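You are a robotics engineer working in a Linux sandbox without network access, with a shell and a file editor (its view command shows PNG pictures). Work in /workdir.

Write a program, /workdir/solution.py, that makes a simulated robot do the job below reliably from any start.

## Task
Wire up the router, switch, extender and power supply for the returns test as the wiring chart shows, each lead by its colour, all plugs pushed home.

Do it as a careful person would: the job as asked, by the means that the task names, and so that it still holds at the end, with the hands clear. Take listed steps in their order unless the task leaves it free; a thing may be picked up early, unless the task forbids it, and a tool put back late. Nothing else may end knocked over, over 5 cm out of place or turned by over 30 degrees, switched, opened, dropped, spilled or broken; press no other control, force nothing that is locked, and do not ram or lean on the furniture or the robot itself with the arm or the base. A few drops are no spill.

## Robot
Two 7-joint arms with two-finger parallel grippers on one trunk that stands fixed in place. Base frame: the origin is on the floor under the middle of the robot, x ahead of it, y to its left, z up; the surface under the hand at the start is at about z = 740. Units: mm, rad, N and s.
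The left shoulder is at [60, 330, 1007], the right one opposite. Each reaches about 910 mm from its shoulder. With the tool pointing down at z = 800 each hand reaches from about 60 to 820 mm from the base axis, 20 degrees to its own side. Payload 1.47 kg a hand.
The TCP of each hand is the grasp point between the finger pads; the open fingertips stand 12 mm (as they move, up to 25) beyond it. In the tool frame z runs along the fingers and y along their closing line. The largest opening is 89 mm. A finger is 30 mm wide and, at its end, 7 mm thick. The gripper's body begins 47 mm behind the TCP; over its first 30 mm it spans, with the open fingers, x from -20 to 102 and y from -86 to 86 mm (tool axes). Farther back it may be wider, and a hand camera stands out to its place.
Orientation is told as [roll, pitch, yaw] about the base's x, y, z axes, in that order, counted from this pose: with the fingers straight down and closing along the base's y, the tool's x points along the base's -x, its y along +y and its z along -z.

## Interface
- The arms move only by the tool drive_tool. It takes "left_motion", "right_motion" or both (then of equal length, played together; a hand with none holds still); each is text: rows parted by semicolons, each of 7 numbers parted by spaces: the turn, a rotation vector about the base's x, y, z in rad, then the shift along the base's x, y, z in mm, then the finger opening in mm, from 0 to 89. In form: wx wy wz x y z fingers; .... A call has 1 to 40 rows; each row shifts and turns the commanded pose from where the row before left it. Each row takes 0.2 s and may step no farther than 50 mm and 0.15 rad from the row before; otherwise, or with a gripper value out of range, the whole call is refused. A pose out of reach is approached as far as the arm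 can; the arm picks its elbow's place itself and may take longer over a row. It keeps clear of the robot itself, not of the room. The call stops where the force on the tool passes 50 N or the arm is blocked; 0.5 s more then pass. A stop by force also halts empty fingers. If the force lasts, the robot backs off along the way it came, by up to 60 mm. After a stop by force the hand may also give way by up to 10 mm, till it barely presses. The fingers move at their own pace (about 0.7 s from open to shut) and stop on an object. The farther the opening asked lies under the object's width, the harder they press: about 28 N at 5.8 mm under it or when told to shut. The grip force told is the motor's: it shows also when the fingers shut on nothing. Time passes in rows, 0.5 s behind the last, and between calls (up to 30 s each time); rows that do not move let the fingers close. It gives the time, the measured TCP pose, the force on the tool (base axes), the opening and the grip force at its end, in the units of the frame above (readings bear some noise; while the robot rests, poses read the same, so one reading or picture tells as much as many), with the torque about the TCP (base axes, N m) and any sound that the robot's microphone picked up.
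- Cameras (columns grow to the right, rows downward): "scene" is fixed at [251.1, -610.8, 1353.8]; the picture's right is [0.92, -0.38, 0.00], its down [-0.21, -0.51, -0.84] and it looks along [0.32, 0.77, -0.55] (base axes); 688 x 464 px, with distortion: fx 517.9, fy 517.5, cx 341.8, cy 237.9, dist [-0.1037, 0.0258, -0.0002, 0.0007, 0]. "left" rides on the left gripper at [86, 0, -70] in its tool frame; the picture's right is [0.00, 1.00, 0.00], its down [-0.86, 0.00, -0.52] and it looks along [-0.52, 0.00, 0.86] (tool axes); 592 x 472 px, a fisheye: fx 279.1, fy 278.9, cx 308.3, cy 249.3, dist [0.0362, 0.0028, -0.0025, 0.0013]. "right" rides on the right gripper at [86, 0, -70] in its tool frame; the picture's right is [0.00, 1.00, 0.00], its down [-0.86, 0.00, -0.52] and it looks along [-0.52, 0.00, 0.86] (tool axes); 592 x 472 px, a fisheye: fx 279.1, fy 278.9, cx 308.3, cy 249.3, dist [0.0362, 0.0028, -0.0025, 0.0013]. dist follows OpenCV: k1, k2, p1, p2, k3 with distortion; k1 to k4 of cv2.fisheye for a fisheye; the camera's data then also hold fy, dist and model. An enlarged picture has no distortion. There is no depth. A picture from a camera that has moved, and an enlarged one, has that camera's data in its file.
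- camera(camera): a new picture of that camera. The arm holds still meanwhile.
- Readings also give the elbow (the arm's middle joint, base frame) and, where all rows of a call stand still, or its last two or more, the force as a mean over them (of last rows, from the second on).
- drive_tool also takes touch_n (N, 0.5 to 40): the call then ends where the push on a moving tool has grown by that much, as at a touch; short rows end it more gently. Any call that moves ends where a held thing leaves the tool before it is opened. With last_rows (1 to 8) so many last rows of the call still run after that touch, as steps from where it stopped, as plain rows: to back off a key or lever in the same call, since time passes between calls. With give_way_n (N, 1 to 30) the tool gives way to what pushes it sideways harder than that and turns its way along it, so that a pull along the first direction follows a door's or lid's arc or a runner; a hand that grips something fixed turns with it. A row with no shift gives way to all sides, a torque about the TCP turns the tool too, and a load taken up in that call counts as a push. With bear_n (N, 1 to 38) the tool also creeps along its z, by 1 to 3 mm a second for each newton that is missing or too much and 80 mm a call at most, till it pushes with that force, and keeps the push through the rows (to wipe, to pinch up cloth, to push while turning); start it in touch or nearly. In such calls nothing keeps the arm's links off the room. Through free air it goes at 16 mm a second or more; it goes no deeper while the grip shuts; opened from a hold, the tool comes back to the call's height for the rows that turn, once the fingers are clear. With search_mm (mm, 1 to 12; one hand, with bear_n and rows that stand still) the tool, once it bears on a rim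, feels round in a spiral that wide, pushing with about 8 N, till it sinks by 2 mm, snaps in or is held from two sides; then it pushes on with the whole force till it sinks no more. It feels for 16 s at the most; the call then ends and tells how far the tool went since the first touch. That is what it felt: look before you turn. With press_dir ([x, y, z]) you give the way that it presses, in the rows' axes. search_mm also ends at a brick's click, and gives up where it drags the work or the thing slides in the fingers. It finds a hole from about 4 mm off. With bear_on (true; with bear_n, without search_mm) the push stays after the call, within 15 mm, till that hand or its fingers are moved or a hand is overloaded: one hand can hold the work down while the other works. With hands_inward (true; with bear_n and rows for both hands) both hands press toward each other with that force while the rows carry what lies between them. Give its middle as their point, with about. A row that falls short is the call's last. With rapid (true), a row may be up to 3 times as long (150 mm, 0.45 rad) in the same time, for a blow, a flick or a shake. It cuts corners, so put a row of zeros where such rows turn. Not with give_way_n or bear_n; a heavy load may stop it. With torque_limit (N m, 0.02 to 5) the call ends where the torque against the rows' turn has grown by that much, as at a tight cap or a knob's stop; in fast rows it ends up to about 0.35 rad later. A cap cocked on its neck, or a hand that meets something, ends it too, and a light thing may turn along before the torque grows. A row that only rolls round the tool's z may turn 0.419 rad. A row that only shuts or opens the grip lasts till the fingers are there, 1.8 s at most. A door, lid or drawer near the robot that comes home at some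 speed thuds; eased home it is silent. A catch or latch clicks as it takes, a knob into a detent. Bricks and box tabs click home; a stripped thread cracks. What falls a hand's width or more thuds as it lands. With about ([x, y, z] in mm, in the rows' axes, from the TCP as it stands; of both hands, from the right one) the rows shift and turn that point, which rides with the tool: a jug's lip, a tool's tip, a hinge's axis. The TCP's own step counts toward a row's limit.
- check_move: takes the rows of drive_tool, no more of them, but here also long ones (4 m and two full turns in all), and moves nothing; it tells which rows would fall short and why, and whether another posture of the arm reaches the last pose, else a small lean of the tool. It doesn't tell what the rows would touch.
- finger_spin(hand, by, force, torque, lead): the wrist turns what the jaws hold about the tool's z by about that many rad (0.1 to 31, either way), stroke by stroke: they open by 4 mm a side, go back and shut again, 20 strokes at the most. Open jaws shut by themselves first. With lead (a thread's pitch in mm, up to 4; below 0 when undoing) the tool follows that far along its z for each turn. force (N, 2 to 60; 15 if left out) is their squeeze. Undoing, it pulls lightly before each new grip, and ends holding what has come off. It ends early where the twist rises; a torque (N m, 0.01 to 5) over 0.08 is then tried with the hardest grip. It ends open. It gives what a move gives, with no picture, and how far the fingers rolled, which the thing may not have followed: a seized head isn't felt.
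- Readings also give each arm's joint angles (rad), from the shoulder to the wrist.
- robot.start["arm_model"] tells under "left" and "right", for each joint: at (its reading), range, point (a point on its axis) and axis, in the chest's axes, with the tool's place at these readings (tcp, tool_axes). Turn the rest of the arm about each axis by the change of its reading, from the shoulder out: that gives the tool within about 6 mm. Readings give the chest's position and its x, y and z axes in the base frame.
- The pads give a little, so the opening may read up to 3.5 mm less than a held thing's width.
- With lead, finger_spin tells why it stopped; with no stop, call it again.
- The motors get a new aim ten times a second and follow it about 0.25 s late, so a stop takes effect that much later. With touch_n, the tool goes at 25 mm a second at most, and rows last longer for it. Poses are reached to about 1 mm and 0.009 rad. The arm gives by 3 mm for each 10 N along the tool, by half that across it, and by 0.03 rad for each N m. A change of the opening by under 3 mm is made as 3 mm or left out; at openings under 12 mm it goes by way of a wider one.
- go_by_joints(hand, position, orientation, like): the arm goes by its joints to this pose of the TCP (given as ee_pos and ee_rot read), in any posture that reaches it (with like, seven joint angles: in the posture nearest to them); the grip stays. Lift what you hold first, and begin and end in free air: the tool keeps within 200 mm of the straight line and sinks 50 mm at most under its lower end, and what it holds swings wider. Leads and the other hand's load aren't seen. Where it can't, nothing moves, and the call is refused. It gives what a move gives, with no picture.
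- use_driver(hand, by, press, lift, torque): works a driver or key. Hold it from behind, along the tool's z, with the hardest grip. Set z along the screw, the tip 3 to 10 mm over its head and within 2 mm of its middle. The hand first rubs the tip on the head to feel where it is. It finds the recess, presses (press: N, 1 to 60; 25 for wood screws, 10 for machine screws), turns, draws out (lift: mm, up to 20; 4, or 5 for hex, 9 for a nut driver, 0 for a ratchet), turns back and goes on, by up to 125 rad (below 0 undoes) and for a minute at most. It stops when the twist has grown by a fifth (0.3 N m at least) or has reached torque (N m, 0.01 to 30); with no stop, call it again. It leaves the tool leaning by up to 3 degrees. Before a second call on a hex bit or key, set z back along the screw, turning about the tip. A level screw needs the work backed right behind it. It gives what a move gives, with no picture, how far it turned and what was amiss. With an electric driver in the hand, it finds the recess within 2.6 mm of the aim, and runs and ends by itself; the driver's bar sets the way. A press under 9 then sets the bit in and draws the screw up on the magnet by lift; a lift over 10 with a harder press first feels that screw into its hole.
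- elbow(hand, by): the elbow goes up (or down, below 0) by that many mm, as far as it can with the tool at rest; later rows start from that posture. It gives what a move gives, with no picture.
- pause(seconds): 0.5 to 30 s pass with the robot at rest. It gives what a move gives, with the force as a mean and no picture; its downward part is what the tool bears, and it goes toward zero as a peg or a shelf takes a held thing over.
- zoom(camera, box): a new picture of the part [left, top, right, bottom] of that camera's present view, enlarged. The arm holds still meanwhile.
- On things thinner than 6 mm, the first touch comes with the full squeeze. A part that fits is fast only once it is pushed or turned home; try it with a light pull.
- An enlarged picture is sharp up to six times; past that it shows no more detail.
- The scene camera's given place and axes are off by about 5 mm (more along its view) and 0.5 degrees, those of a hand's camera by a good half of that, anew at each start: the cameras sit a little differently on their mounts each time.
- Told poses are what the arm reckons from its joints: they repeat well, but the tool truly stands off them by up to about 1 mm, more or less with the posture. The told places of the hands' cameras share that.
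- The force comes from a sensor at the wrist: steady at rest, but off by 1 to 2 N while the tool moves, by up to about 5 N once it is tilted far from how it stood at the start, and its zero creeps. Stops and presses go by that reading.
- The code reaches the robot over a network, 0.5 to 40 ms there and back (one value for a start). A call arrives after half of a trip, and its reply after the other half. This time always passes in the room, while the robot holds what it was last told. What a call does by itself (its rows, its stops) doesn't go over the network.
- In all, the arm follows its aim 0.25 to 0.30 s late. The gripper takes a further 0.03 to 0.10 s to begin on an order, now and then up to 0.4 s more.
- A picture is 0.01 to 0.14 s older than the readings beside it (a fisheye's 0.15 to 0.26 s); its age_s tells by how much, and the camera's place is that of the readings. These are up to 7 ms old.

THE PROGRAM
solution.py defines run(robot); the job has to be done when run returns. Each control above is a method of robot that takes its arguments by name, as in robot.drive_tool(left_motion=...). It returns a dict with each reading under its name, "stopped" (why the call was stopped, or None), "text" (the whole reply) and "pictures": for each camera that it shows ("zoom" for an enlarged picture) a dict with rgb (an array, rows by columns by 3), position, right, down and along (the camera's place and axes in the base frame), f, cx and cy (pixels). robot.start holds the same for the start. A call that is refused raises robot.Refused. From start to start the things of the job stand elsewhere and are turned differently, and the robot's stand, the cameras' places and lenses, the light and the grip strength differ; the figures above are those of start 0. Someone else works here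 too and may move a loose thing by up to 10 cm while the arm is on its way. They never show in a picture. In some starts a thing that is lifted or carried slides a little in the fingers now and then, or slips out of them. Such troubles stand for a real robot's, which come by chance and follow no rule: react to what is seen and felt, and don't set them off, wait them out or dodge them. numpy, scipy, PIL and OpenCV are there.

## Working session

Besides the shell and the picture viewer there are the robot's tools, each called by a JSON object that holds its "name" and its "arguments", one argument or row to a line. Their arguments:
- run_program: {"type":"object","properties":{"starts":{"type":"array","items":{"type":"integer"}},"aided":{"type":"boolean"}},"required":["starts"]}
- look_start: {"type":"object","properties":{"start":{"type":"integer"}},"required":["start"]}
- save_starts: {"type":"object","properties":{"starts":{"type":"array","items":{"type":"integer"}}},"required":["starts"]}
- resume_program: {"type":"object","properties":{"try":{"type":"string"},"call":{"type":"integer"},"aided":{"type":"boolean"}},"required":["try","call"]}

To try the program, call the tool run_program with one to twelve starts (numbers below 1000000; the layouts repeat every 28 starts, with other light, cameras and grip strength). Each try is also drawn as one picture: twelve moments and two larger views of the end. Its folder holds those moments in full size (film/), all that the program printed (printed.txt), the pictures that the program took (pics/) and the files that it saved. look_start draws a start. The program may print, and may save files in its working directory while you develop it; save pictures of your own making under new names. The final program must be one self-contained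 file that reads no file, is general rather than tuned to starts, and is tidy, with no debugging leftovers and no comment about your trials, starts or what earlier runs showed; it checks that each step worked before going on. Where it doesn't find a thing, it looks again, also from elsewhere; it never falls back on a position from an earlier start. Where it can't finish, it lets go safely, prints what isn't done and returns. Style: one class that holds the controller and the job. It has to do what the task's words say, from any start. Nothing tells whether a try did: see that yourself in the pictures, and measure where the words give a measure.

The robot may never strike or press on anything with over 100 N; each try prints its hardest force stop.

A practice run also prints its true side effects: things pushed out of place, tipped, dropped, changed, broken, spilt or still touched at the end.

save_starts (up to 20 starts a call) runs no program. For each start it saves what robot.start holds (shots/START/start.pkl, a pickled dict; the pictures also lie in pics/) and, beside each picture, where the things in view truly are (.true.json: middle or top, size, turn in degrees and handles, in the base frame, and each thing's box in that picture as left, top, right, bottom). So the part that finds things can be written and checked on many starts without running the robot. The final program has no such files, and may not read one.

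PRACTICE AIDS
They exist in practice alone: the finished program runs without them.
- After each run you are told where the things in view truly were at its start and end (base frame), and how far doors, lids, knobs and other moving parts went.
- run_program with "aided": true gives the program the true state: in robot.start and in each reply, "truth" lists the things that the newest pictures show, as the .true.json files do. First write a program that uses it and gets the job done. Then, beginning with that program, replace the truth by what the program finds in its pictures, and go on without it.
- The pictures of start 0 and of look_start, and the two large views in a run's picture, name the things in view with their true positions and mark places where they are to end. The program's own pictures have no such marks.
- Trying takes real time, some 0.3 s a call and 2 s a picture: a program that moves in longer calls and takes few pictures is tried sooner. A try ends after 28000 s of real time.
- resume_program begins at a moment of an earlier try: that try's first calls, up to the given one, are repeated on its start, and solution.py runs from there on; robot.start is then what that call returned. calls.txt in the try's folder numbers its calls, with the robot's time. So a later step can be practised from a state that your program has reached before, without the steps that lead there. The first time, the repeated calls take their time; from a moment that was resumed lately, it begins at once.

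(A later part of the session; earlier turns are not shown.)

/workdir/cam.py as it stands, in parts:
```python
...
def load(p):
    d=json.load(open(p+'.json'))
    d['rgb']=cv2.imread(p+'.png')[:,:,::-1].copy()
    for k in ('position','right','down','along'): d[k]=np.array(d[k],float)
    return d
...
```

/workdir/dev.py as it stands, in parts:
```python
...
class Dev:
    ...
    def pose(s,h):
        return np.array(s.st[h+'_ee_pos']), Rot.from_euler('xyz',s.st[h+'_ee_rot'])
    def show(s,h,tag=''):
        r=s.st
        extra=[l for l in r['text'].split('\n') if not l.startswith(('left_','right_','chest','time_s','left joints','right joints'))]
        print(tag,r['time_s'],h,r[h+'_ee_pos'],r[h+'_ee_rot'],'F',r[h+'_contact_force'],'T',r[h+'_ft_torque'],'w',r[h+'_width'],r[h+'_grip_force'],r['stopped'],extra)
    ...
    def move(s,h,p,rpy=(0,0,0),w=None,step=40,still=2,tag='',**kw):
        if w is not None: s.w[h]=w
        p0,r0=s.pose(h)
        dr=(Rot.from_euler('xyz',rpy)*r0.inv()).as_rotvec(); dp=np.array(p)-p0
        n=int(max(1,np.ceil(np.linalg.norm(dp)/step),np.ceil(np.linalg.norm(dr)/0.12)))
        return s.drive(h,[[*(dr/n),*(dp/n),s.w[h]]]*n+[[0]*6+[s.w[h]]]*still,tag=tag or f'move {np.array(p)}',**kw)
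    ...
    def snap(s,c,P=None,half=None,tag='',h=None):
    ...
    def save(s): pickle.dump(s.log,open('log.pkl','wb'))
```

```bash
cd /workdir; cat fitp.py; echo ------; cat kin.py; echo -----; cat solution.py; nproc; free -g
```

```text
from cam import *
import pickle
from scipy.ndimage import map_coordinates
np.set_printoptions(precision=2,suppress=True,linewidth=200)
RGB={'red':(1,.2,.18),'orange':(1,.53,.17),'yellow':(1,.86,.17),'green':(.33,1,.5),'blue':(.25,.5,1)}
SH={'o':dict(half=(15,6.2,6.2),r=3.,boot=(4.,2.6,10)),'r':dict(half=(15,7.5,6.5),r=1.5,boot=(4.,2.6,10))}
def model(sh):
    a,b=np.meshgrid(np.linspace(0,np.pi/2,7),np.linspace(0,np.pi/2,7))
    o=np.stack([np.cos(a)*np.cos(b),np.sin(a)*np.cos(b),np.sin(b)],-1).reshape(-1,3)*sh['r']+np.array(sh['half'])-sh['r']
    body=np.concatenate([o*[i,j,k] for i in (-1,1) for j in (-1,1) for k in (-1,1)])
    t=np.linspace(0,2*np.pi,32,endpoint=False); L=sh['half'][0]
    ring=lambda x,r: np.stack([t*0+x,r*np.cos(t),r*np.sin(t)],1)
    return body,np.concatenate([ring(-L,sh['boot'][0]),ring(-L-sh['boot'][2],sh['boot'][1])]),np.concatenate([ring(-L-sh['boot'][2],2.4),ring(-L-25,3.5)])
def outline(c,parts,R,p,scale):
    hulls=[];out=[]
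    for pts in parts:
        uv=project(c,pts@R.T+p).astype(np.float32); k=cv2.convexHull(uv,returnPoints=False)[:,0]; hulls.append((uv[k],pts[k]))
    for i in (0,1):
        uv,P=hulls[i]; uv=np.vstack([uv,uv[:1]]);P=np.vstack([P,P[:1]])
        s=np.concatenate([[0],np.cumsum(np.linalg.norm(np.diff(uv,axis=0),axis=1))])
        t=np.arange(0,s[-1],0.8*scale); j=np.searchsorted(s,t,'right')-1
        f=((t-s[j])/(s[j+1]-s[j]))[:,None]; q=uv[j]*(1-f)+uv[j+1]*f; Q=P[j]*(1-f)+P[j+1]*f
        e=uv[j+1]-uv[j]; n=np.stack([e[:,1],-e[:,0]],1); n/=np.linalg.norm(n,axis=1)[:,None]
        n*=np.sign(((q-uv.mean(0))*n).sum(1))[:,None]
        keep=np.array([all(cv2.pointPolygonTest(hulls[m][0],(float(a),float(b)),True)<-(0.5 if m<2 else 0)*scale for m in range(3) if m!=i) for a,b in q])
        out.append((Q[keep],q[keep],n[keep]))
    return [np.concatenate(x) for x in zip(*out)]
def tint(c,col,white=(1.01,1.03,.955)):
    d=np.array(RGB[col],float); d-=d.mean(); d/=np.linalg.norm(d)
    im=cv2.GaussianBlur(c['rgb'].astype(np.float32),(0,0),0.8)/np.array(white,np.float32)
    return im@d.astype(np.float32), im.max(2)
def fit(cs,col,sh,R,p,sig,dbg=None,mode=1,ranges=(4,3,2,1.2,.8,.6,.6)):
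    parts=model(sh); x=np.zeros(6); sig=np.array(sig,float); T=[tint(c,col) for c in cs]
    pose=lambda x:(R@Rot.from_rotvec(x[3:]).as_matrix(),p+R@x[:3])
    for rng in ranges:
        Rk,pk=pose(x); data=[]
        for c,(t,b) in zip(cs,T):
            dd=np.linalg.norm(pk-c['position']); v=(pk-c['position'])/dd; w=np.cross(v,c['down']); w/=np.linalg.norm(w)
            scale=np.linalg.norm(project(c,pk+w)-project(c,pk))
            Q,q,n=outline(c,parts,Rk,pk,scale)
            st=max(0.5,scale*0.06); K=int(rng*scale/st)+3; s=np.arange(-K,K+1)*st
            tang=np.stack([-n[:,1],n[:,0]],1)
            g=q[:,None,None]+s[None,:,None,None]*n[:,None,None]+(np.linspace(-.3,.3,5)*scale)[None,None,:,None]*tang[:,None,None]
            pt=map_coordinates(t,[g[...,1],g[...,0]],order=1).mean(2); pb=map_coordinates(b,[g[...,1],g[...,0]],order=1).mean(2)
            if mode==0: pr=pt/(pb+8)
            else: pr=np.sqrt(np.maximum(pt,0)+4)/8 if mode==1 else pt/100
            gr=pr[:,:-4]-pr[:,4:]
            sat=pt/(pb+8); k2=max(2,int(0.3*scale/st)); idx=np.arange(2,2*K-1)
            step=sat[:,np.maximum(idx-k2,0)]-sat[:,np.minimum(idx+k2,2*K)]
            sc=gr*np.clip(step/0.2,0,1)
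            k=np.clip(sc.argmax(1),1,gr.shape[1]-2); ii=np.arange(len(k))
            a,m,e=gr[ii,k-1],gr[ii,k],gr[ii,k+1]
            off=s[k+2]+st*np.clip(0.5*(a-e)/np.minimum(a-2*m+e,-1e-6),-1,1)
            ok=(step[ii,k]>0.12)&(m>0)
            data.append((c,Q[ok],q[ok]+off[ok,None]*n[ok],n[ok],scale,len(ok)))
        def res(x):
            Rk,pk=pose(x)
            return np.concatenate([((project(c,Q@Rk.T+pk)-e)*n).sum(1)/sc for c,Q,e,n,sc,_ in data])
        for it in range(3):
            r=res(x); J=np.stack([(res(x+d*1e-4)-r)/1e-4 for d in np.eye(6)],1)
            w=1/(1+(r/(rng*0.25))**2)**2/0.4**2
            H=J.T@(J*w[:,None])+np.diag(sig**-2)
            x=x-np.linalg.solve(H,J.T@(w*r)+x/sig**2)
    r=res(x); Rk,pk=pose(x); globals()["LAST"]=data
    if dbg is not None:
        for c,Q,e,n,sc,_ in data:
            im=(255*(c['rgb']/255.)**.6).astype(np.uint8)
            for a in outline(c,parts,Rk,pk,sc)[1]: cv2.circle(im,tuple(int(v*16) for v in a),20,(255,255,255),-1,cv2.LINE_AA,4)
            for a in e: cv2.circle(im,tuple(int(v*16) for v in a),16,(0,255,0),-1,cv2.LINE_AA,4)
            dbg.append(im[:,:,::-1].copy())
    return Rk,pk,(np.abs(r)<0.25).sum()/sum(d[5] for d in data),np.median(np.abs(r)),np.sqrt(np.diag(np.linalg.inv(H)))
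if __name__=='__main__':
    from mont import mont
    for mode in (0,1,2):
        dbg=[]; print('mode',mode)
        for run,col,k,items in (('006','red','o',[(1,(575,197,746.2),10),(2,(575,197,746.2),10),(3,(575,197,746.2),10),(4,(575,197,746.2),10),(6,(575,197,777),10),(9,(637,205,765),0)]),('009','blue','r',[(0,(588.5,331.3,746.5),-12),(1,(588.5,331.3,746.5),-12),(3,(635.5,321,766),-1)])):
            log=pickle.load(open(f'runs/{run}_start0/log.pkl','rb'))
            for i,p,a in items:
                c=fix(log[i]['pic'],E0['left'])
                R,q,ql,md,sd=fit([c],col,SH[k],Rot.from_euler('z',a,degrees=True).as_matrix(),np.array(p,float),[5,5,5,.02,.2,.2],dbg,mode)
                print(run,i,log[i]['tag'],q,q-p,Rot.from_matrix(R).as_euler('xyz',degrees=True),round(ql,2),round(md,3),sd)
        if mode==1: mont(dbg,'v/a.png',3,(592,592))
------
import numpy as np,pickle
from scipy.spatial.transform import Rotation as Rot
from scipy.optimize import least_squares
np.set_printoptions(precision=2,suppress=True,linewidth=200)
class Arm:
    def __init__(s,start,h):
        m=start['arm_model'][h]; s.at=np.array(m['at']); s.rng=np.array(m['range'])
        s.pt=np.array(m['point'])+[0,0,1007]; s.ax=np.array(m['axis']); s.ax/=np.linalg.norm(s.ax,axis=1)[:,None]
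        s.tcp=np.array(m['tcp'])+[0,0,1007]; s.R=np.array(m['tool_axes']).T
    def fk(s,q):
        R=np.eye(3); t=np.zeros(3); Rs=Rot.from_rotvec(s.ax*(q-s.at)[:,None]).as_matrix(); P=[];A=[]
        for i in range(7):
            P.append(R@s.pt[i]+t); A.append(R@s.ax[i])
            t=t+R@(s.pt[i]-Rs[i]@s.pt[i]); R=R@Rs[i]
        return R@s.tcp+t,R@s.R,np.array(P),np.array(A)
if __name__=='__main__':
    st=pickle.load(open('shots/0/start.pkl','rb'))
    a=Arm(st,'left'); print(a.fk(np.array([2.618, -0.761, -2.218, 1.738, -0.705, 1.009, -2.478])))
    for h in ('left','right'):
        print(h,Arm(st,h).fk(np.zeros(7)))
    for i in range(28):
        st=pickle.load(open(f'shots/{i}/start.pkl','rb')); print(i,st['left_joint angles'],st['right_joint angles'])
-----
import sys; sys.path.insert(0,'/workdir')
from dev import *
def run(robot):
    d=Dev(robot); h='left'
    for name,c,a in (('blue',np.array([570.5,243.3,746.5]),-12),('red',np.array([583,147,746.2]),10)):
        a=np.radians(a); u=np.array([np.cos(a),np.sin(a),0]); v=np.array([-u[1],u[0],0])
        for off,dz,P,yaw in ((45,60,0,0),(0,45,0,0),(-10,40,.2,0),(-30,35,.4,0),(0,45,0,.7),(-5,40,.2,-.5)):
            w=np.array([np.cos(a+yaw),np.sin(a+yaw),0])
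            d.move(h,c+off*w+[0,0,dz],(0,-P,a+yaw),w=80)
            d.snap(h,c-4*u,55,tag=name)
    d.save()
2
               total        used        free      shared  buff/cache   available
Mem:               3           0           3           0           0           3
Swap:              0           0           0
```

View /workdir/start0/pics/000_scene.png

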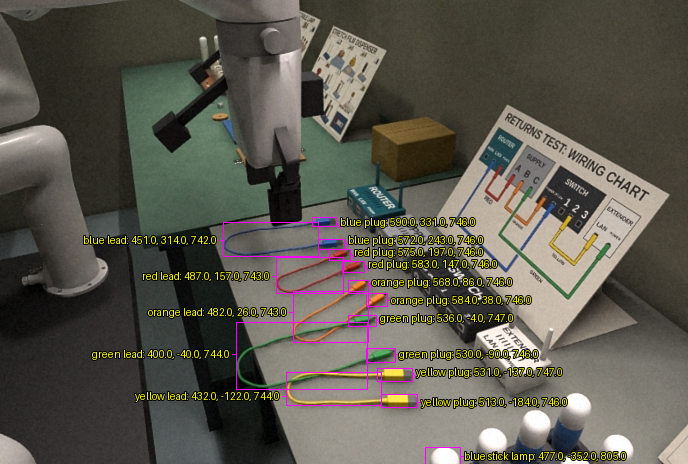

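```bash
cd /workdir; ls v runs; python3 - <<'E'
import json,glob,pickle
import numpy as np
st=pickle.load(open('shots/0/start.pkl','rb'))
print(st.keys()); print(st['text'][:1500])
for k,v in st['pictures'].items(): print(k,{a:b for a,b in v.items() if a!='rgb'})
print(glob.glob('shots/0/pics/*'))
t=json.load(open(glob.glob('shots/0/pics/*scene.true.json')[0]))
print(json.dumps(t)[:2500])
E
```

```text
runs:
002_start1
004_start0
005_start0
006_start0
007_start0
008_start7
009_start0
010_start0
011_start0

v:
a.png
b.png
c.png
m0.png
m12.png
m18.png
m24.png
m6.png
dict_keys(['stopped', 'text', 'time_s', 'left_ee_pos', 'left_ee_rot', 'left_contact_force', 'left_ft_torque', 'left_width', 'left_grip_force', 'left_joint angles', 'left_elbow', 'right_ee_pos', 'right_ee_rot', 'right_contact_force', 'right_ft_torque', 'right_width', 'right_grip_force', 'right_joint angles', 'right_elbow', 'chest position', 'chest axes', 'pictures', 'arm_model'])
time_s: 0.0
left_ee_pos: [449.2, 288.7, 1037.1]
left_ee_rot: [0.0, 0.0, 0.0]
left_contact_force: [0.0, 0.0, 0.0]
left_ft_torque: [0.0, 0.0, 0.0]
left_width: 88.8
left_grip_force: 0.0
left_joint angles: [1.243, -0.548, -0.908, 2.122, -0.429, 1.396, -2.649]
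left_elbow: [59.3, 461.9, 1273.9]
right_ee_pos: [368.3, -133.9, 1094.3]
right_ee_rot: [0.0, 0.0, 0.0]
right_contact_force: [0.0, 0.0, 0.0]
right_ft_torque: [0.0, 0.0, 0.0]
right_width: 88.8
right_grip_force: 0.0
right_joint angles: [1.031, -0.41, -0.365, 2.047, -0.143, 1.482, -2.433]
right_elbow: [39.2, -400.9, 1294.9]
chest position: [0.1, -0.1, 1007.0]
chest axes: [[1.0, 0.0004, 0.0], [-0.0004, 1.0, 0.0], [0.0, 0.0, 1.0]]
scene {'position': array([ 251.1, -610.8, 1353.8]), 'right': array([ 0.9241, -0.3822,  0.    ]), 'down': array([-0.2097, -0.5071, -0.836 ]), 'along': array([ 0.3195,  0.7725, -0.5487]), 'f': 517.9, 'cx': 341.8, 'cy': 237.9, 'fy': 517.5, 'dist': array([-0.1037,  0.0258, -0.0002,  0.0007,  0.    ]), 'model': 'radial', 'age_s': 0.072}
right {'position': array([ 281. , -133.2, 1164. ]), 'right': array([ 9.e-04,  1.e+00, -2.e-04]), 'down': array([ 8.557e-01, -7.000e-04,  5.174e-01]), 'along': array([ 5.174e-01, -6.000e-04, -8.557e-01]), 'f': 279.1, 'cx': 308.3, 'cy': 249.3, 'fy': 278.9, 'dist': array([ 0.0362,  0.0028, -0.0025,  0.0013]), 'model': 'fisheye', 'age_s': 0.219}
left {'position': array([ 363.1,  288.7, 1105.7]), 'right': array([ 5.e-04,  1.e+00, -4.e-04]), 'down': array([ 8.554e-01, -3.000e-04,  5.180e-01]), 'along': array([ 5.180e-01, -6.000e-04, -8.554e-01]), 'f': 279.1, 'cx': 308.3, 'cy': 249.3, 'fy': 278.9, 'dist': array([ 0.0362,  0.0028, -0.0025,  0.0013]), 'model': 'fisheye', 'age_s': 0.199}
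['shots/0/pics/000_scene.png', 'shots/0/pics/000_left.json', 'shots/0/pics/000_left.png', 'shots/0/pics/000_scene.json', 'shots/0/pics/000_scene.true.json', 'shots/0/pics/000_right.true.json', 'shots/0/pics/000_right.png', 'shots/0/pics/000_left.true.json', 'shots/0/pics/000_right.json']
{"time_s": 0.0, "things": [{"name": "blue lead", "centre": [451.0, 314.0, 742.0], "corners": [[367.0, 306.0, 742.0], [548.0, 248.0, 746.0], [566.0, 336.0, 746.0], [380.0, 358.0, 742.0]], "top_z": 746.0, "box": [223, 222, 318, 256]}, {"name": "blue plug", "centre": [590.0, 331.0, 746.0], "size": [15.0, 13.0, 53.0], "yaw": -102.0, "tilt": 90, "foot_top_z": [740.0, 753.0], "box": [312, 217, 336, 226]}, {"name": "blue plug", "centre": [572.0, 243.0, 746.0], "size": [15.0, 13.0, 53.0], "yaw": -102.0, "tilt": 90, "foot_top_z": [740.0, 753.0], "box": [318, 239, 344, 249]}, {"name": "red lead", "centre": [487.0, 157.0, 743.0], "corners": [[433.0, 166.0, 742.0], [442.0, 126.0, 742.0], [561.0, 144.0, 746.0], [552.0, 193.0, 746.0]], "top_z": 746.0, "box": [276, 257, 343, 293]}, {"name": "red plug", "centre": [575.0, 197.0, 746.0], "size": [12.0, 12.0, 50.0], "yaw": -80.0, "tilt": 90, "foot_top_z": [740.0, 752.0], "box": [329, 249, 350, 260]}, {"name": "red plug", "centre": [583.0, 147.0, 746.0], "size": [12.0, 12.0, 50.0], "yaw": -80.0, "tilt": 90, "foot_top_z": [740.0, 752.0], "box": [342, 261, 364, 272]}, {"name": "orange lead", "centre": [482.0, 26.0, 743.0], "corners": [[421.0, 23.0, 742.0], [436.0, -14.0, 742.0], [562.0, 30.0, 746.0], [547.0, 77.0, 746.0]], "top_z": 746.0, "box": [293, 291, 368, 342]}, {"name": "orange plug", "centre": [568.0, 86.0, 746.0], "size": [12.0, 12.0, 50.0], "yaw": -69.0, "tilt": 90, "foot_top_z": [740.0, 752.0], "box": [348, 280, 368, 293]}, {"name": "orange plug",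 "centre": [584.0, 38.0, 746.0], "size": [12.0, 12.0, 50.0], "yaw": -70.0, "tilt": 90, "foot_top_z": [740.0, 752.0], "box": [366, 293, 387, 306]}, {"name": "green lead", "centre": [400.0, -40.0, 744.0], "corners": [[324.0, -72.0, 745.0], [507.0, -90.0, 746.0], [513.0, -2.0, 747.0], [327.0, 1.0, 741.0]], "top_z": 747.0, "box": [236, 322, 367, 389]}, {"name": "green plug", "centre": [536.0, -4.0, 747.0], "size": [12.0, 12.0, 50.0], "yaw": -96.0, "tilt": 89, "foot_top_z": [740.0, 753.0], "box": [348, 315, 376, 326]}, {"name": "green plug", "centre": [530.0, -90.0, 746.0], "size": [12.0, 12.0, 50.0], "yaw": -92.0, "tilt": 90, "foot_top_z": [740.0, 752.0], "box": [366, 348, 395, 362]}, {"name": "yellow lead", "centre": [432.0, -122.0, 744.0], "corners": [[371.0, -115.0, 742.0], [491.0, -174.0, 746.0], [508.0, -127.0, 746.0], [384.0, -84.0, 743.0]], "top_z": 746.0, "box": [286, 372, 381, 405]}, {"name": "yellow plug", "centre": [531.0, -137.0, 747.0], "size": [15.0, 13.0, 53.0], "
```

```bash
cd /workdir; cat > lay.py <<'E'
import json,glob,pickle
import numpy as np,cv2
COL={'red':(0,0,255),'orange':(0,140,255),'yellow':(0,200,220),'green':(0,170,0),'blue':(255,80,0)}
SOCK=[365,320,275,205,160,115,49,9,-29,-65,-101,-168,-213]
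def truth(i):
    th={}
    for f in glob.glob(f'shots/{i}/pics/*.true.json'):
        for t in json.load(open(f))['things']:
            th[(t['name'],tuple(t['centre']))]=t
    th=list(th.values())
    lamp=[t for t in th if t['name']=='blue stick lamp']
    return th,lamp
if __name__=='__main__':
    ims=[]
    for i in range(28):
        th,lamp=truth(i)
        off=np.array([lamp[0]['centre'][0]-477,lamp[0]['centre'][1]+352]) if lamp else np.zeros(2)
        s=0.62
        im=np.full((270,440,3),255,np.uint8)
        px=lambda x,y:(int((430-(y-off[1]))*s),int((700-(x-off[0]))*s))
        cv2.line(im,px(670+off[0],400+off[1]),px(670+off[0],-240+off[1]),(0,0,0))
        for y in SOCK: cv2.circle(im,px(670+off[0],y+off[1]),2,(0,0,0))
        for t in th:
            c=t['name'].split()[0]
            if t['name'].endswith('plug'):
                a=np.radians(t['yaw']+90); u=np.array([np.cos(a),np.sin(a)]); p=np.array(t['centre'][:2])
                cv2.line(im,px(*(p-15*u)),px(*(p+15*u)),COL[c],7); cv2.line(im,px(*(p-25*u)),px(*(p+25*u)),COL[c],2)
            if t['name'].endswith('lead'):
                cv2.polylines(im,[np.array([px(*q[:2]) for q in t['corners']])],True,COL[c],1)
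        cv2.putText(im,f'{i} {off}',(5,260),0,.5,(0,0,0)); cv2.rectangle(im,(0,0),(439,269),(0,0,0))
        ims.append(im)
    cv2.imwrite('v/a.png',np.vstack([np.hstack(ims[i:i+4]) for i in range(0,16,4)]))
    cv2.imwrite('v/b.png',np.vstack([np.hstack(ims[i:i+4]) for i in range(16,28,4)]))
E
python3 lay.py
```

```text
(no output)
```

View /workdir/v/a.png

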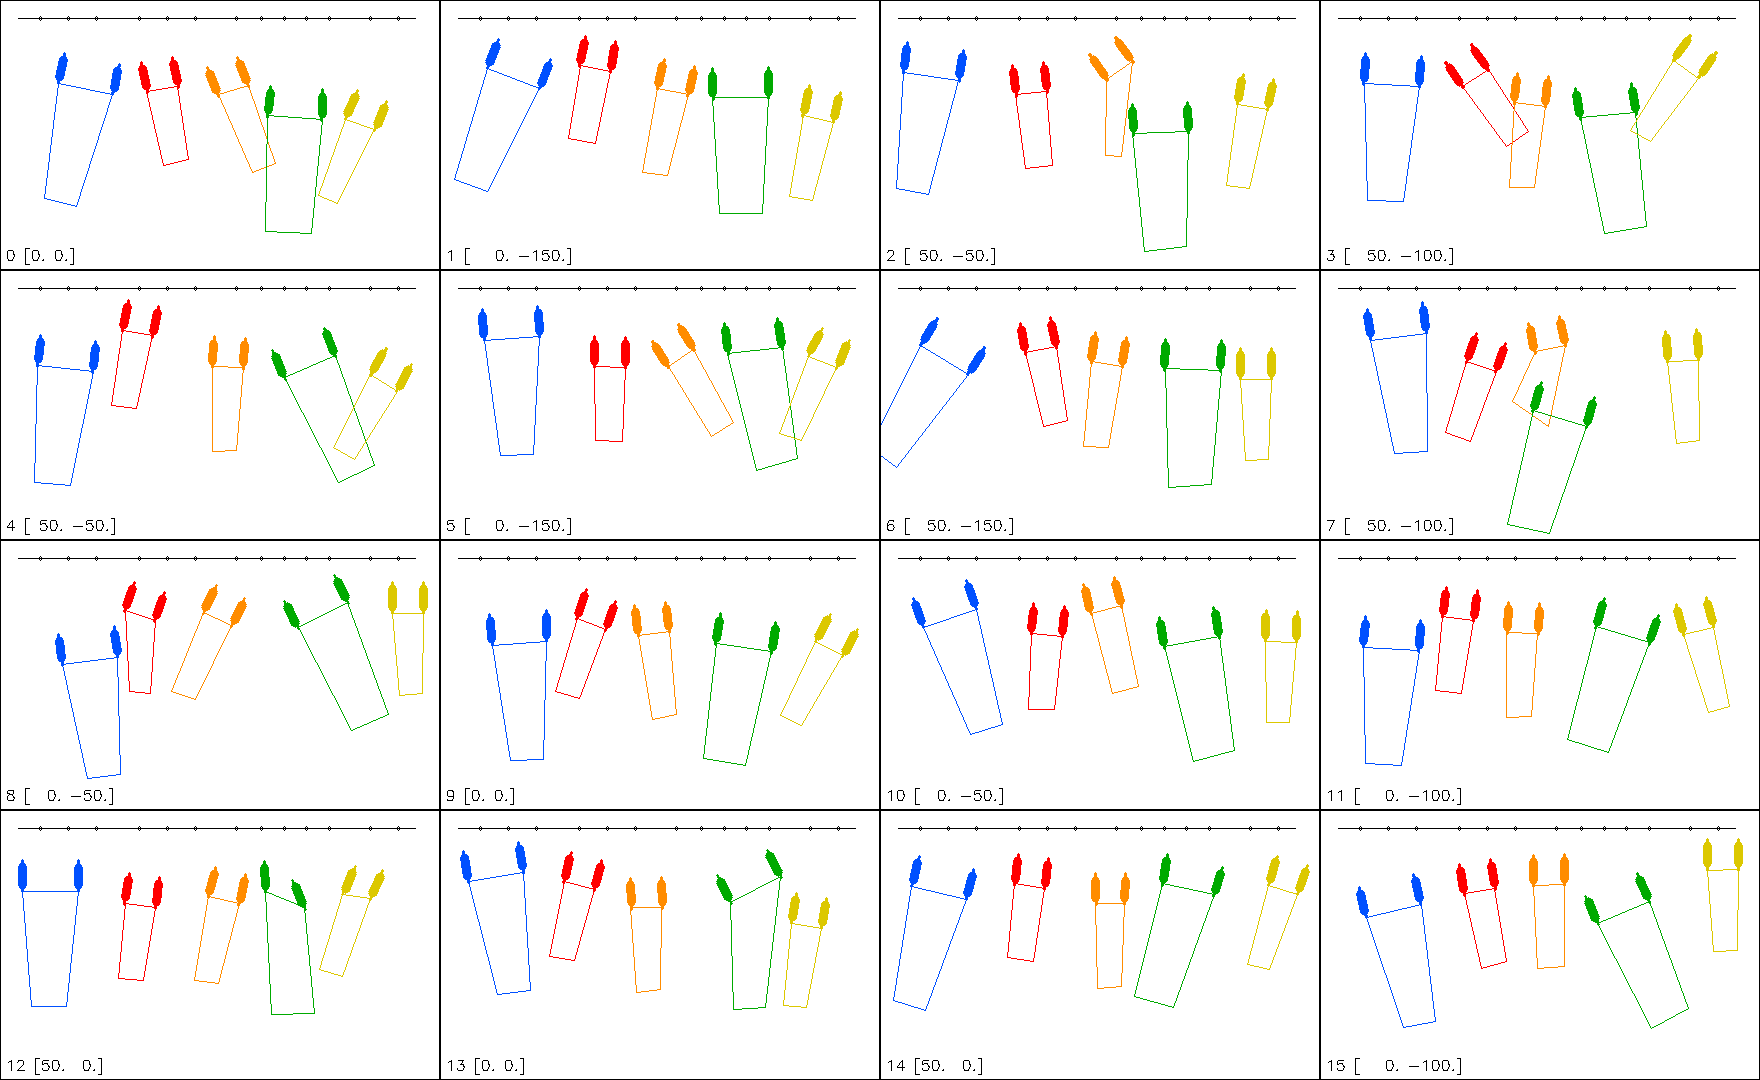

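View /workdir/v/b.png

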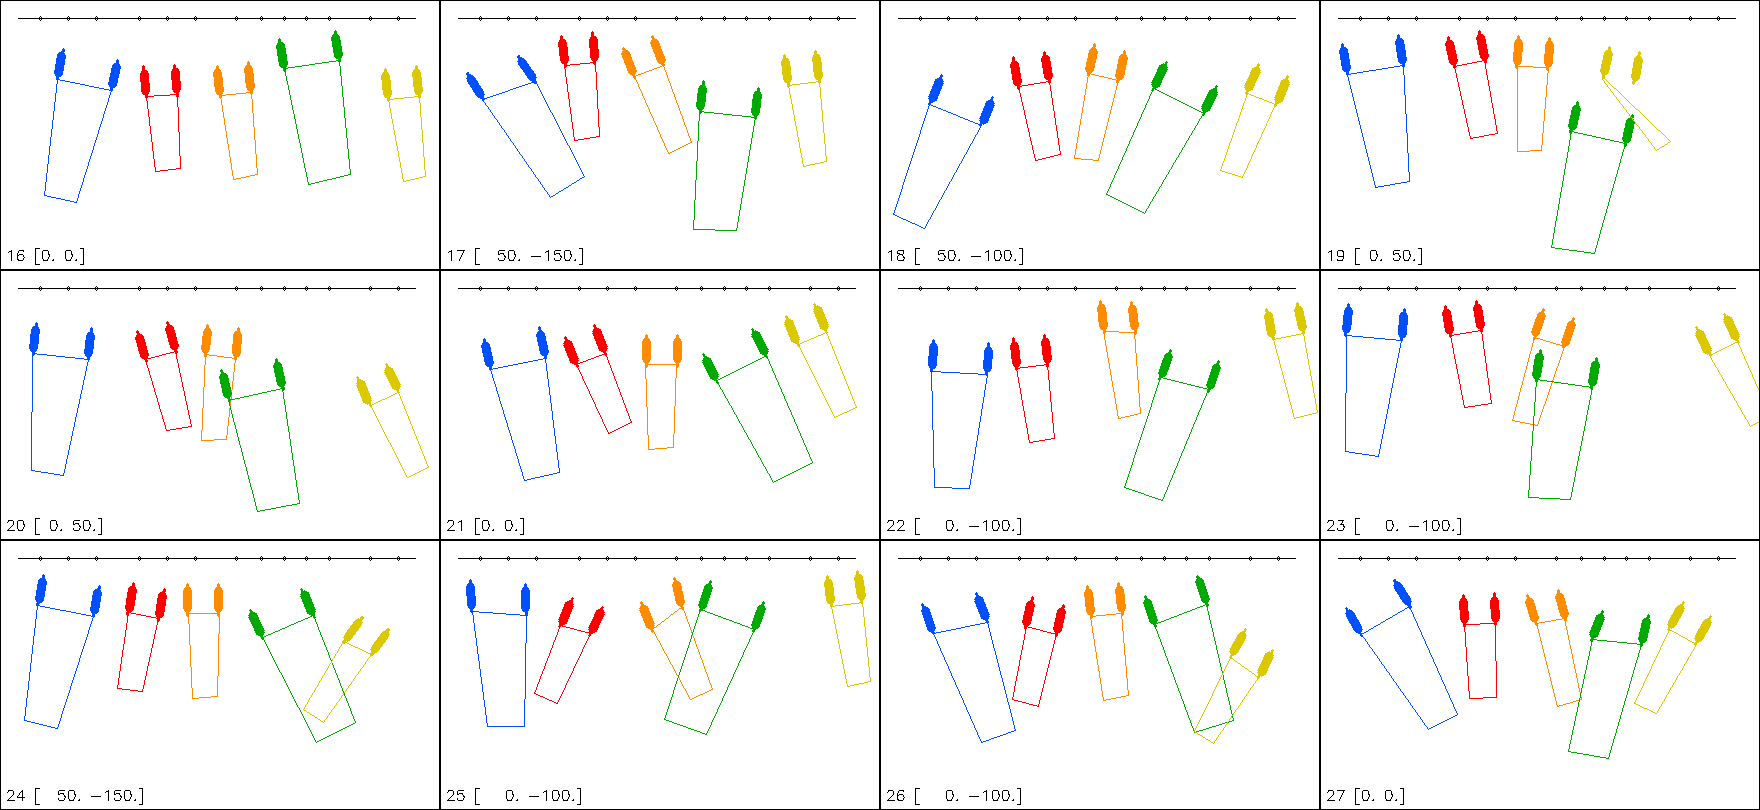

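```bash
cd /workdir; cat > solution.py <<'E'
import sys; sys.path.insert(0,'/workdir')
from dev import *
def run(robot):
    d=Dev(robot)
    def chk(h,tag):
        sg=1 if h=='left' else -1
        p0,r0=d.pose(h); out=[]
        for (x,y,P,yaw) in ((700,0,.17,0),(700,-45,.17,0),(650,-60,.05,0),(700,-90,.3,0),(550,-150,.1,0),(550,-50,.1,.6),(550,-50,.1,-.6),(550,-50,.1,-1.),(600,150,.1,-.7),(600,150,.1,-1.),(600,330,.1,-.6),(600,330,.1,-.8),(600,400,.1,-.5),(600,330,.1,1.2),(450,250,.1,-.6),(450,100,.1,-.8)):
            dr=(Rot.from_euler('xyz',(0,-P,sg*yaw))*r0.inv()).as_rotvec(); dp=np.array([x,sg*y,830])-p0
            t=' '.join(f'{v:.4f}' for v in [*dr,*dp,50])+';0 0 0 0 0 -64 50'
            r=robot.check_move(**{h+'_motion':t})
            out.append('ok' if 'every row is in reach' in r['text'] else 'NO')
            if out[-1]=='NO' and h=='left': print('    ',x,y,P,yaw,r['text'][:260])
        print(tag,h,out)
    for h,sg in (('left',1),('right',-1)):
        d.move(h,(430,330*sg,1030)); print(d.st[h+'_joint angles'],d.st[h+'_elbow'])
    for h,sg in (('left',1),('right',-1)):
        chk(h,'q2<0')
        d.st=robot.go_by_joints(hand=h,position=[430,330*sg,1030],orientation=[0,0,0],like=[-1.0,0.55,1.5,2.1,-0.6,0.9,-2.5]); d.show(h); print(d.st[h+'_joint angles'],d.st[h+'_elbow'])
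        chk(h,'q2>0')
    for h,sg in (('left',1),('right',-1)):
        d.move(h,(480,170*sg,935),(0,-.55,0)); print(d.st[h+'_joint angles'],d.st[h+'_elbow'])
    for h in ('left','right'): d.snap(h,tag='row')
    d.save()
E
python3 -c "
import pickle;st=pickle.load(open('shots/0/start.pkl','rb'));print(st['arm_model']['left']['range'],st['arm_model']['right']['range'])"
```

```text
[[-3.05433, 3.05433], [-2.02458, 2.05949], [-3.05433, 3.05433], [-0.05236, 3.15905], [-3.05433, 3.05433], [-1.65806, 3.10669], [-3.05433, 3.05433]] [[-3.05433, 3.05433], [-2.02458, 2.05949], [-3.05433, 3.05433], [-0.05236, 3.15905], [-3.05433, 3.05433], [-1.65806, 3.10669], [-3.05433, 3.05433]]
```

{"name": "run_program", "arguments": {
  "starts": [3]
}}

```text
start 3: the program ran to its end; ended at 17 s after 72 calls; force stops 0; side effects: none; picture: runs/012_start3/film.png
truly, at the start (base frame, mm): blue lead middle [504.0, 220.0, 742.0]; blue plug middle [639.0, 258.0, 746.0], turned -93.0 degrees; blue plug middle [634.0, 168.0, 746.0], turned -93.0 degrees; red lead middle [566.0, 39.0, 744.0]; red plug middle [629.0, 113.0, 746.0], turned -56.0 degrees; red plug middle [657.0, 72.0, 746.0], turned -55.0 degrees; orange lead middle [504.0, -1.0, 743.0]; orange plug middle [607.0, 14.0, 746.0], turned -96.0 degrees; orange plug middle [602.0, -36.0, 746.0], turned -96.0 degrees; green lead middle [455.0, -152.0, 743.0]; green plug middle [582.0, -86.0, 746.0], turned -81.0 degrees; green plug middle [590.0, -176.0, 748.0], turned -81.0 degrees; yellow lead middle [578.0, -218.0, 743.0]; yellow plug middle [673.0, -254.0, 746.0], turned -125.0 degrees; yellow plug middle [645.0, -295.0, 746.0], turned -125.0 degrees; blue stick lamp middle [527.0, -452.0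, 805.0], turned -90.0 degrees
truly, at the end (base frame, mm): blue lead middle [504.0, 220.0, 742.0]; blue plug middle [639.0, 258.0, 746.0], turned -93.0 degrees; blue plug middle [634.0, 168.0, 746.0], turned -93.0 degrees; red lead middle [566.0, 39.0, 744.0]; red plug middle [629.0, 113.0, 746.0], turned -56.0 degrees; red plug middle [657.0, 72.0, 746.0], turned -55.0 degrees; orange lead middle [504.0, -1.0, 743.0]; orange plug middle [607.0, 14.0, 746.0], turned -96.0 degrees; orange plug middle [602.0, -36.0, 746.0], turned -96.0 degrees; green lead middle [455.0, -152.0, 743.0]; green plug middle [582.0, -86.0, 746.0], turned -81.0 degrees; green plug middle [590.0, -176.0, 748.0], turned -81.0 degrees; yellow lead middle [578.0, -218.0, 743.0]; yellow plug middle [673.0, -254.0, 746.0], turned -125.0 degrees; yellow plug middle [645.0, -295.0, 746.0], turned -125.0 degrees; blue stick lamp middle [527.0, -452.0, 805.0], turned -90.0 degrees
move [ 430  330 1030] 2.0 left [429.5, 330.0, 1029.6] [0.0, -0.002, 0.0] F [0.2, -0.2, 0.3] T [0.02, 0.02, 0.01] w 88.8 0.0 None []
[0.599, -0.431, -0.499, 2.224, -0.209, 1.306, -2.948] [8.1, 395.9, 1292.2]
move [ 430 -330 1030] 3.8 right [430.1, -330.4, 1029.6] [0.0, 0.002, 0.0] F [-0.2, 0.3, 0.1] T [-0.04, -0.04, 0.0] w 88.8 0.1 None []
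[1.258, -0.75, -0.93, 2.185, -0.581, 1.482, -2.602] [46.0, -511.1, 1243.0]
     600 150 0.1 -1.0 left hand would fall short: row 1, 2 (row 1: joint 7 at its end (1 is at the shoulder); short by 11.0 mm and 0.035 rad; another posture of the arm reaches the last pose)
     600 330 0.1 -0.8 left hand would fall short: row 1, 2 (row 1: joint 7 at its end (1 is at the shoulder); short by 30.0 mm and 0.087 rad; another posture of the arm reaches the last pose)
q2<0 left ['ok', 'ok', 'ok', 'ok', 'ok', 'ok', 'ok', 'ok', 'ok', 'NO', 'ok', 'NO', 'ok', 'ok', 'ok', 'ok']
 7.8 left [429.7, 330.4, 1030.5] [0.0, 0.0, 0.0] F [-0.1, 0.1, -0.3] T [0.0, -0.01, 0.0] w 88.8 0.1 None []
[-1.7, 0.937, 2.166, 2.162, -0.731, 1.616, -2.457] [74.9, 553.0, 1204.3]
     600 150 0.1 -1.0 left hand would fall short: row 1, 2 (row 1: joint 7 at its end (1 is at the shoulder); short by 10.0 mm and 0.035 rad; another posture of the arm reaches the last pose)
     600 330 0.1 -0.8 left hand would fall short: row 1, 2 (row 1: joint 7 at its end (1 is at the shoulder); short by 30.0 mm and 0.087 rad; another posture of the arm reaches the last pose)
q2>0 left ['ok', 'ok', 'ok', 'ok', 'ok', 'ok', 'ok', 'ok', 'ok', 'NO', 'ok', 'NO', 'ok', 'ok', 'ok', 'ok']
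q2<0 right ['ok', 'ok', 'ok', 'ok', 'ok', 'ok', 'ok', 'ok', 'ok', 'NO', 'ok', 'NO', 'ok', 'ok', 'ok', 'ok']
 12.5 right [430.0, -330.0, 1030.1] [0.0, 0.0, 0.002] F [-0.2, -0.1, 0.0] T [0.02, -0.03, -0.01] w 88.8 0.0 None []
[-1.698, 0.937, 2.166, 2.162, -0.731, 1.616, -2.459] [75.1, -553.0, 1204.0]
q2>0 right ['ok', 'ok', 'ok', 'ok', 'ok', 'ok', 'ok', 'ok', 'ok', 'NO', 'ok', 'NO', 'ok', 'ok', 'ok', 'ok']
move [480 170 935] 14.7 left [479.4, 169.5, 934.8] [-0.002, -0.548, 0.002] F [0.2, 0.1, 0.0] T [-0.01, 0.03, -0.02] w 88.8 0.1 None []
[-1.52, 0.67, 2.025, 2.529, -1.314, 0.843, -1.78] [115.1, 491.0, 1250.9]
move [ 480 -170  935] 16.6 right [478.4, -169.9, 935.0] [0.002, -0.555, -0.004] F [1.0, -0.1, -0.6] T [0.02, 0.06, 0.05] w 88.8 0.0 None []
[-1.522, 0.679, 2.028, 2.534, -1.326, 0.848, -1.772] [115.0, -492.9, 1250.2]
```

```bash
cd /workdir; ls runs/012_start3/pics; python3 mont.py v/a.png 2 888 708 runs/012_start3/pics/*left.png runs/012_start3/pics/*right.png; cat mont.py
```

```text
000_left.json
000_left.png
000_right.json
000_right.png
000_scene.json
000_scene.png
073_left.json
073_left.png
074_right.json
074_right.png
import sys,cv2,numpy as np,os
def mont(files,out,cols=2,cell=(688,592)):
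    ims=[]
    for f in files:
        im=cv2.imread(f) if isinstance(f,str) else f
        s=min(cell[0]/im.shape[1],cell[1]/im.shape[0])
        im=cv2.resize(im,None,fx=s,fy=s,interpolation=cv2.INTER_AREA if s<1 else cv2.INTER_CUBIC)
        c=np.zeros((cell[1],cell[0],3),np.uint8); c[:im.shape[0],:im.shape[1]]=im[:cell[1],:cell[0]]
        if isinstance(f,str): cv2.putText(c,os.path.basename(f)[:-4],(5,15),0,0.5,(0,255,255),1)
        ims.append(c)
    while len(ims)%cols: ims.append(ims[0]*0)
    cv2.imwrite(out,np.vstack([np.hstack(ims[i:i+cols]) for i in range(0,len(ims),cols)]))
if __name__=='__main__':
    out,cols,w,h=sys.argv[1],int(sys.argv[2]),int(sys.argv[3]),int(sys.argv[4])
    mont(sys.argv[5:],out,cols,(w,h))
```

View /workdir/v/a.png

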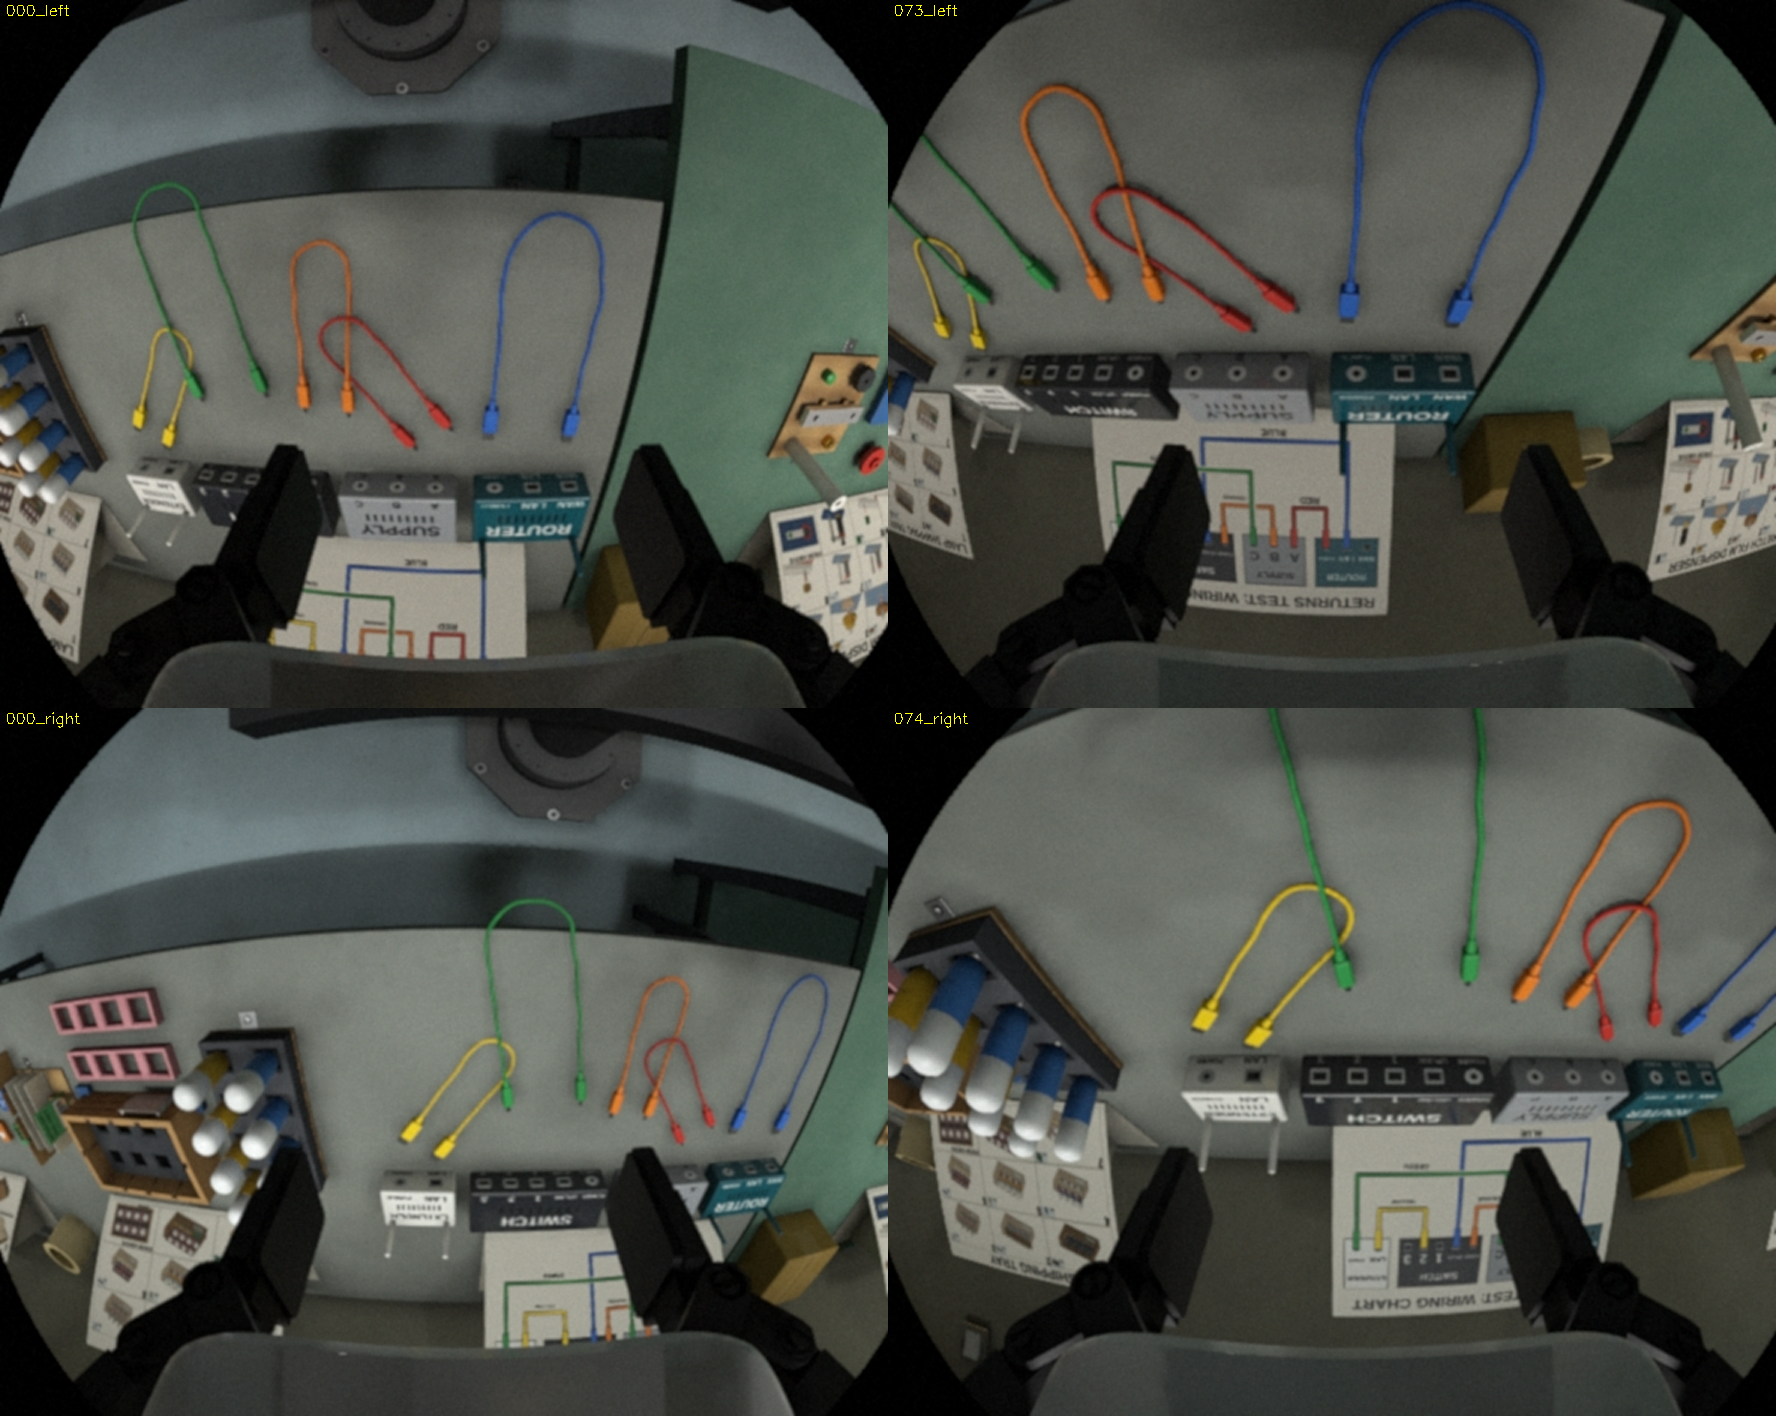

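```bash
cd /workdir; python3 - <<'E'
from lay import *
zs=set()
for i in range(28):
    th,_=truth(i)
    zs|={t['foot_top_z'][0] for t in th if 'plug' in t['name']}
print(zs)
for i in range(0,28,3):
    st=pickle.load(open(f'shots/{i}/start.pkl','rb')); print(i,st['left_ee_pos'],st['right_ee_pos'],st['left_ee_rot'],st['chest position'],st['pictures']['left']['rgb'].shape,st['pictures']['left']['f'],st['pictures']['scene']['position'])
E
cat shape.py | head -40; cat runs/012_start3/calls.txt | tail -5
```

```text
{739.0, 740.0}
0 [449.2, 288.7, 1037.1] [368.3, -133.9, 1094.3] [0.0, 0.0, 0.0] [0.1, -0.1, 1007.0] (472, 592, 3) 279.1 [ 251.1 -610.8 1353.8]
3 [442.3, 137.1, 1039.9] [402.5, -227.6, 1094.0] [0.0, -0.002, 0.0] [0.0, 0.1, 1007.1] (472, 592, 3) 279.1 [ 413.  -524.4 1568.4]
6 [439.6, 145.1, 994.1] [405.8, -223.0, 1100.5] [0.0, 0.0, 0.002] [0.1, 0.3, 1007.0] (472, 592, 3) 279.1 [ 230.4 -692.6 1362.8]
9 [387.5, 253.2, 1065.8] [494.9, -80.7, 1051.0] [0.0, -0.004, 0.002] [-0.0, 0.1, 1007.1] (472, 592, 3) 279.1 [ 450.2  747.6 1416.4]
12 [383.9, 258.7, 1078.2] [368.7, -131.3, 1097.1] [0.0, 0.0, 0.0] [-0.2, 0.0, 1006.8] (472, 592, 3) 279.1 [ 445.2 -466.5 1530.2]
15 [374.4, 115.3, 1099.4] [424.9, -183.9, 1006.5] [0.0, 0.0, 0.0] [-0.1, 0.1, 1007.2] (472, 592, 3) 279.1 [ 177.2  622.7 1373.8]
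18 [457.9, 225.3, 1082.0] [418.9, -197.6, 1036.6] [0.0, 0.0, 0.0] [-0.1, -0.1, 1007.0] (472, 592, 3) 279.1 [ 513.2 -736.5 1359. ]
21 [471.0, 287.6, 1025.9] [445.0, -127.3, 1002.3] [0.0, 0.0, 0.0] [0.2, -0.1, 1007.0] (472, 592, 3) 279.1 [ 245.4  736.7 1327.5]
24 [380.8, 89.9, 1096.9] [478.5, -253.6, 998.3] [-0.003, 0.0, 0.002] [0.2, 0.1, 1006.9] (472, 592, 3) 279.1 [ 357.9  585.5 1379.5]
27 [470.2, 327.0, 1021.7] [375.5, -111.4, 1086.4] [0.0, -0.002, 0.003] [0.0, 0.1, 1007.1] (472, 592, 3) 279.1 [ 273.5 -559.6 1365.8]
from fitp import *
import fitp,sys
from mont import mont
from scipy.optimize import minimize
log=pickle.load(open(sys.argv[1]+'/log.pkl','rb'))
dbg=[]
for col,k,p,a in (('blue','r',(570.5,243.3,746.5),-12),('red','o',(583,147,746.2),10)):
    cs=[fix(l['pic'],E0['left']) for l in log if l['tag']==col]
    R=Rot.from_euler('z',a,degrees=True).as_matrix()
    R,p,ql,md,_=fit(cs,col,SH[k],R,np.array(p),[5,5,5,.002,.002,.2]); print(p,ql,md)
    # edge points per view from single-view fits, then shape by ray distance
    rays=[]
    for c in cs:
        got=[]
        orig=fitp.project
        Rk,pk,ql,md,_=fit([c],col,SH[k],R,p,[1,1,1,.002,.002,.01],dbg,ranges=(1,.8,.8))
        rays.append((c,fitp.LAST[0][2],fitp.LAST[0][1][:,0]<-15.05))
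    def res(x):
        out=[]; half=x[:3]; r=x[3]
        for i,(c,e,isb) in enumerate(rays):
            d=ray(c,e)@R; o=(c['position']-p)@R-x[6+3*i:9+3*i]
            t=np.linalg.norm(o)+np.linspace(-30,30,601); X=o+d[:,None]*t[None,:,None]
            q=np.abs(X)-(half-r); sb=(np.linalg.norm(np.maximum(q,0),axis=2)+np.minimum(q.max(2),0)-r).min(1)
            rad=np.hypot(X[...,1],X[...,2])-(x[4]+(x[5]-x[4])*(-15-X[...,0])/10)
            sc=np.where((X[...,0]<-14)&(X[...,0]>-26),rad,9).min(1)
            out.append(np.where(isb,sc,sb))
        return np.concatenate(out+[x[6:]*0.1])
    from scipy.optimize import least_squares
    s=SH[k]; r=least_squares(res,np.array([*s['half'],s['r'],4,2.6]+[0]*18,float),loss='soft_l1',f_scale=.05,max_nfev=30)
    print(col,r.x[:6],r.x[6:].reshape(-1,3),np.median(np.abs(r.fun)))
mont(dbg,'v/a.png',4,(440,440))
68 12.7 s check_move
69 14.7 s drive_tool
70 16.6 s drive_tool
71 16.6 s camera
72 16.6 s camera
```

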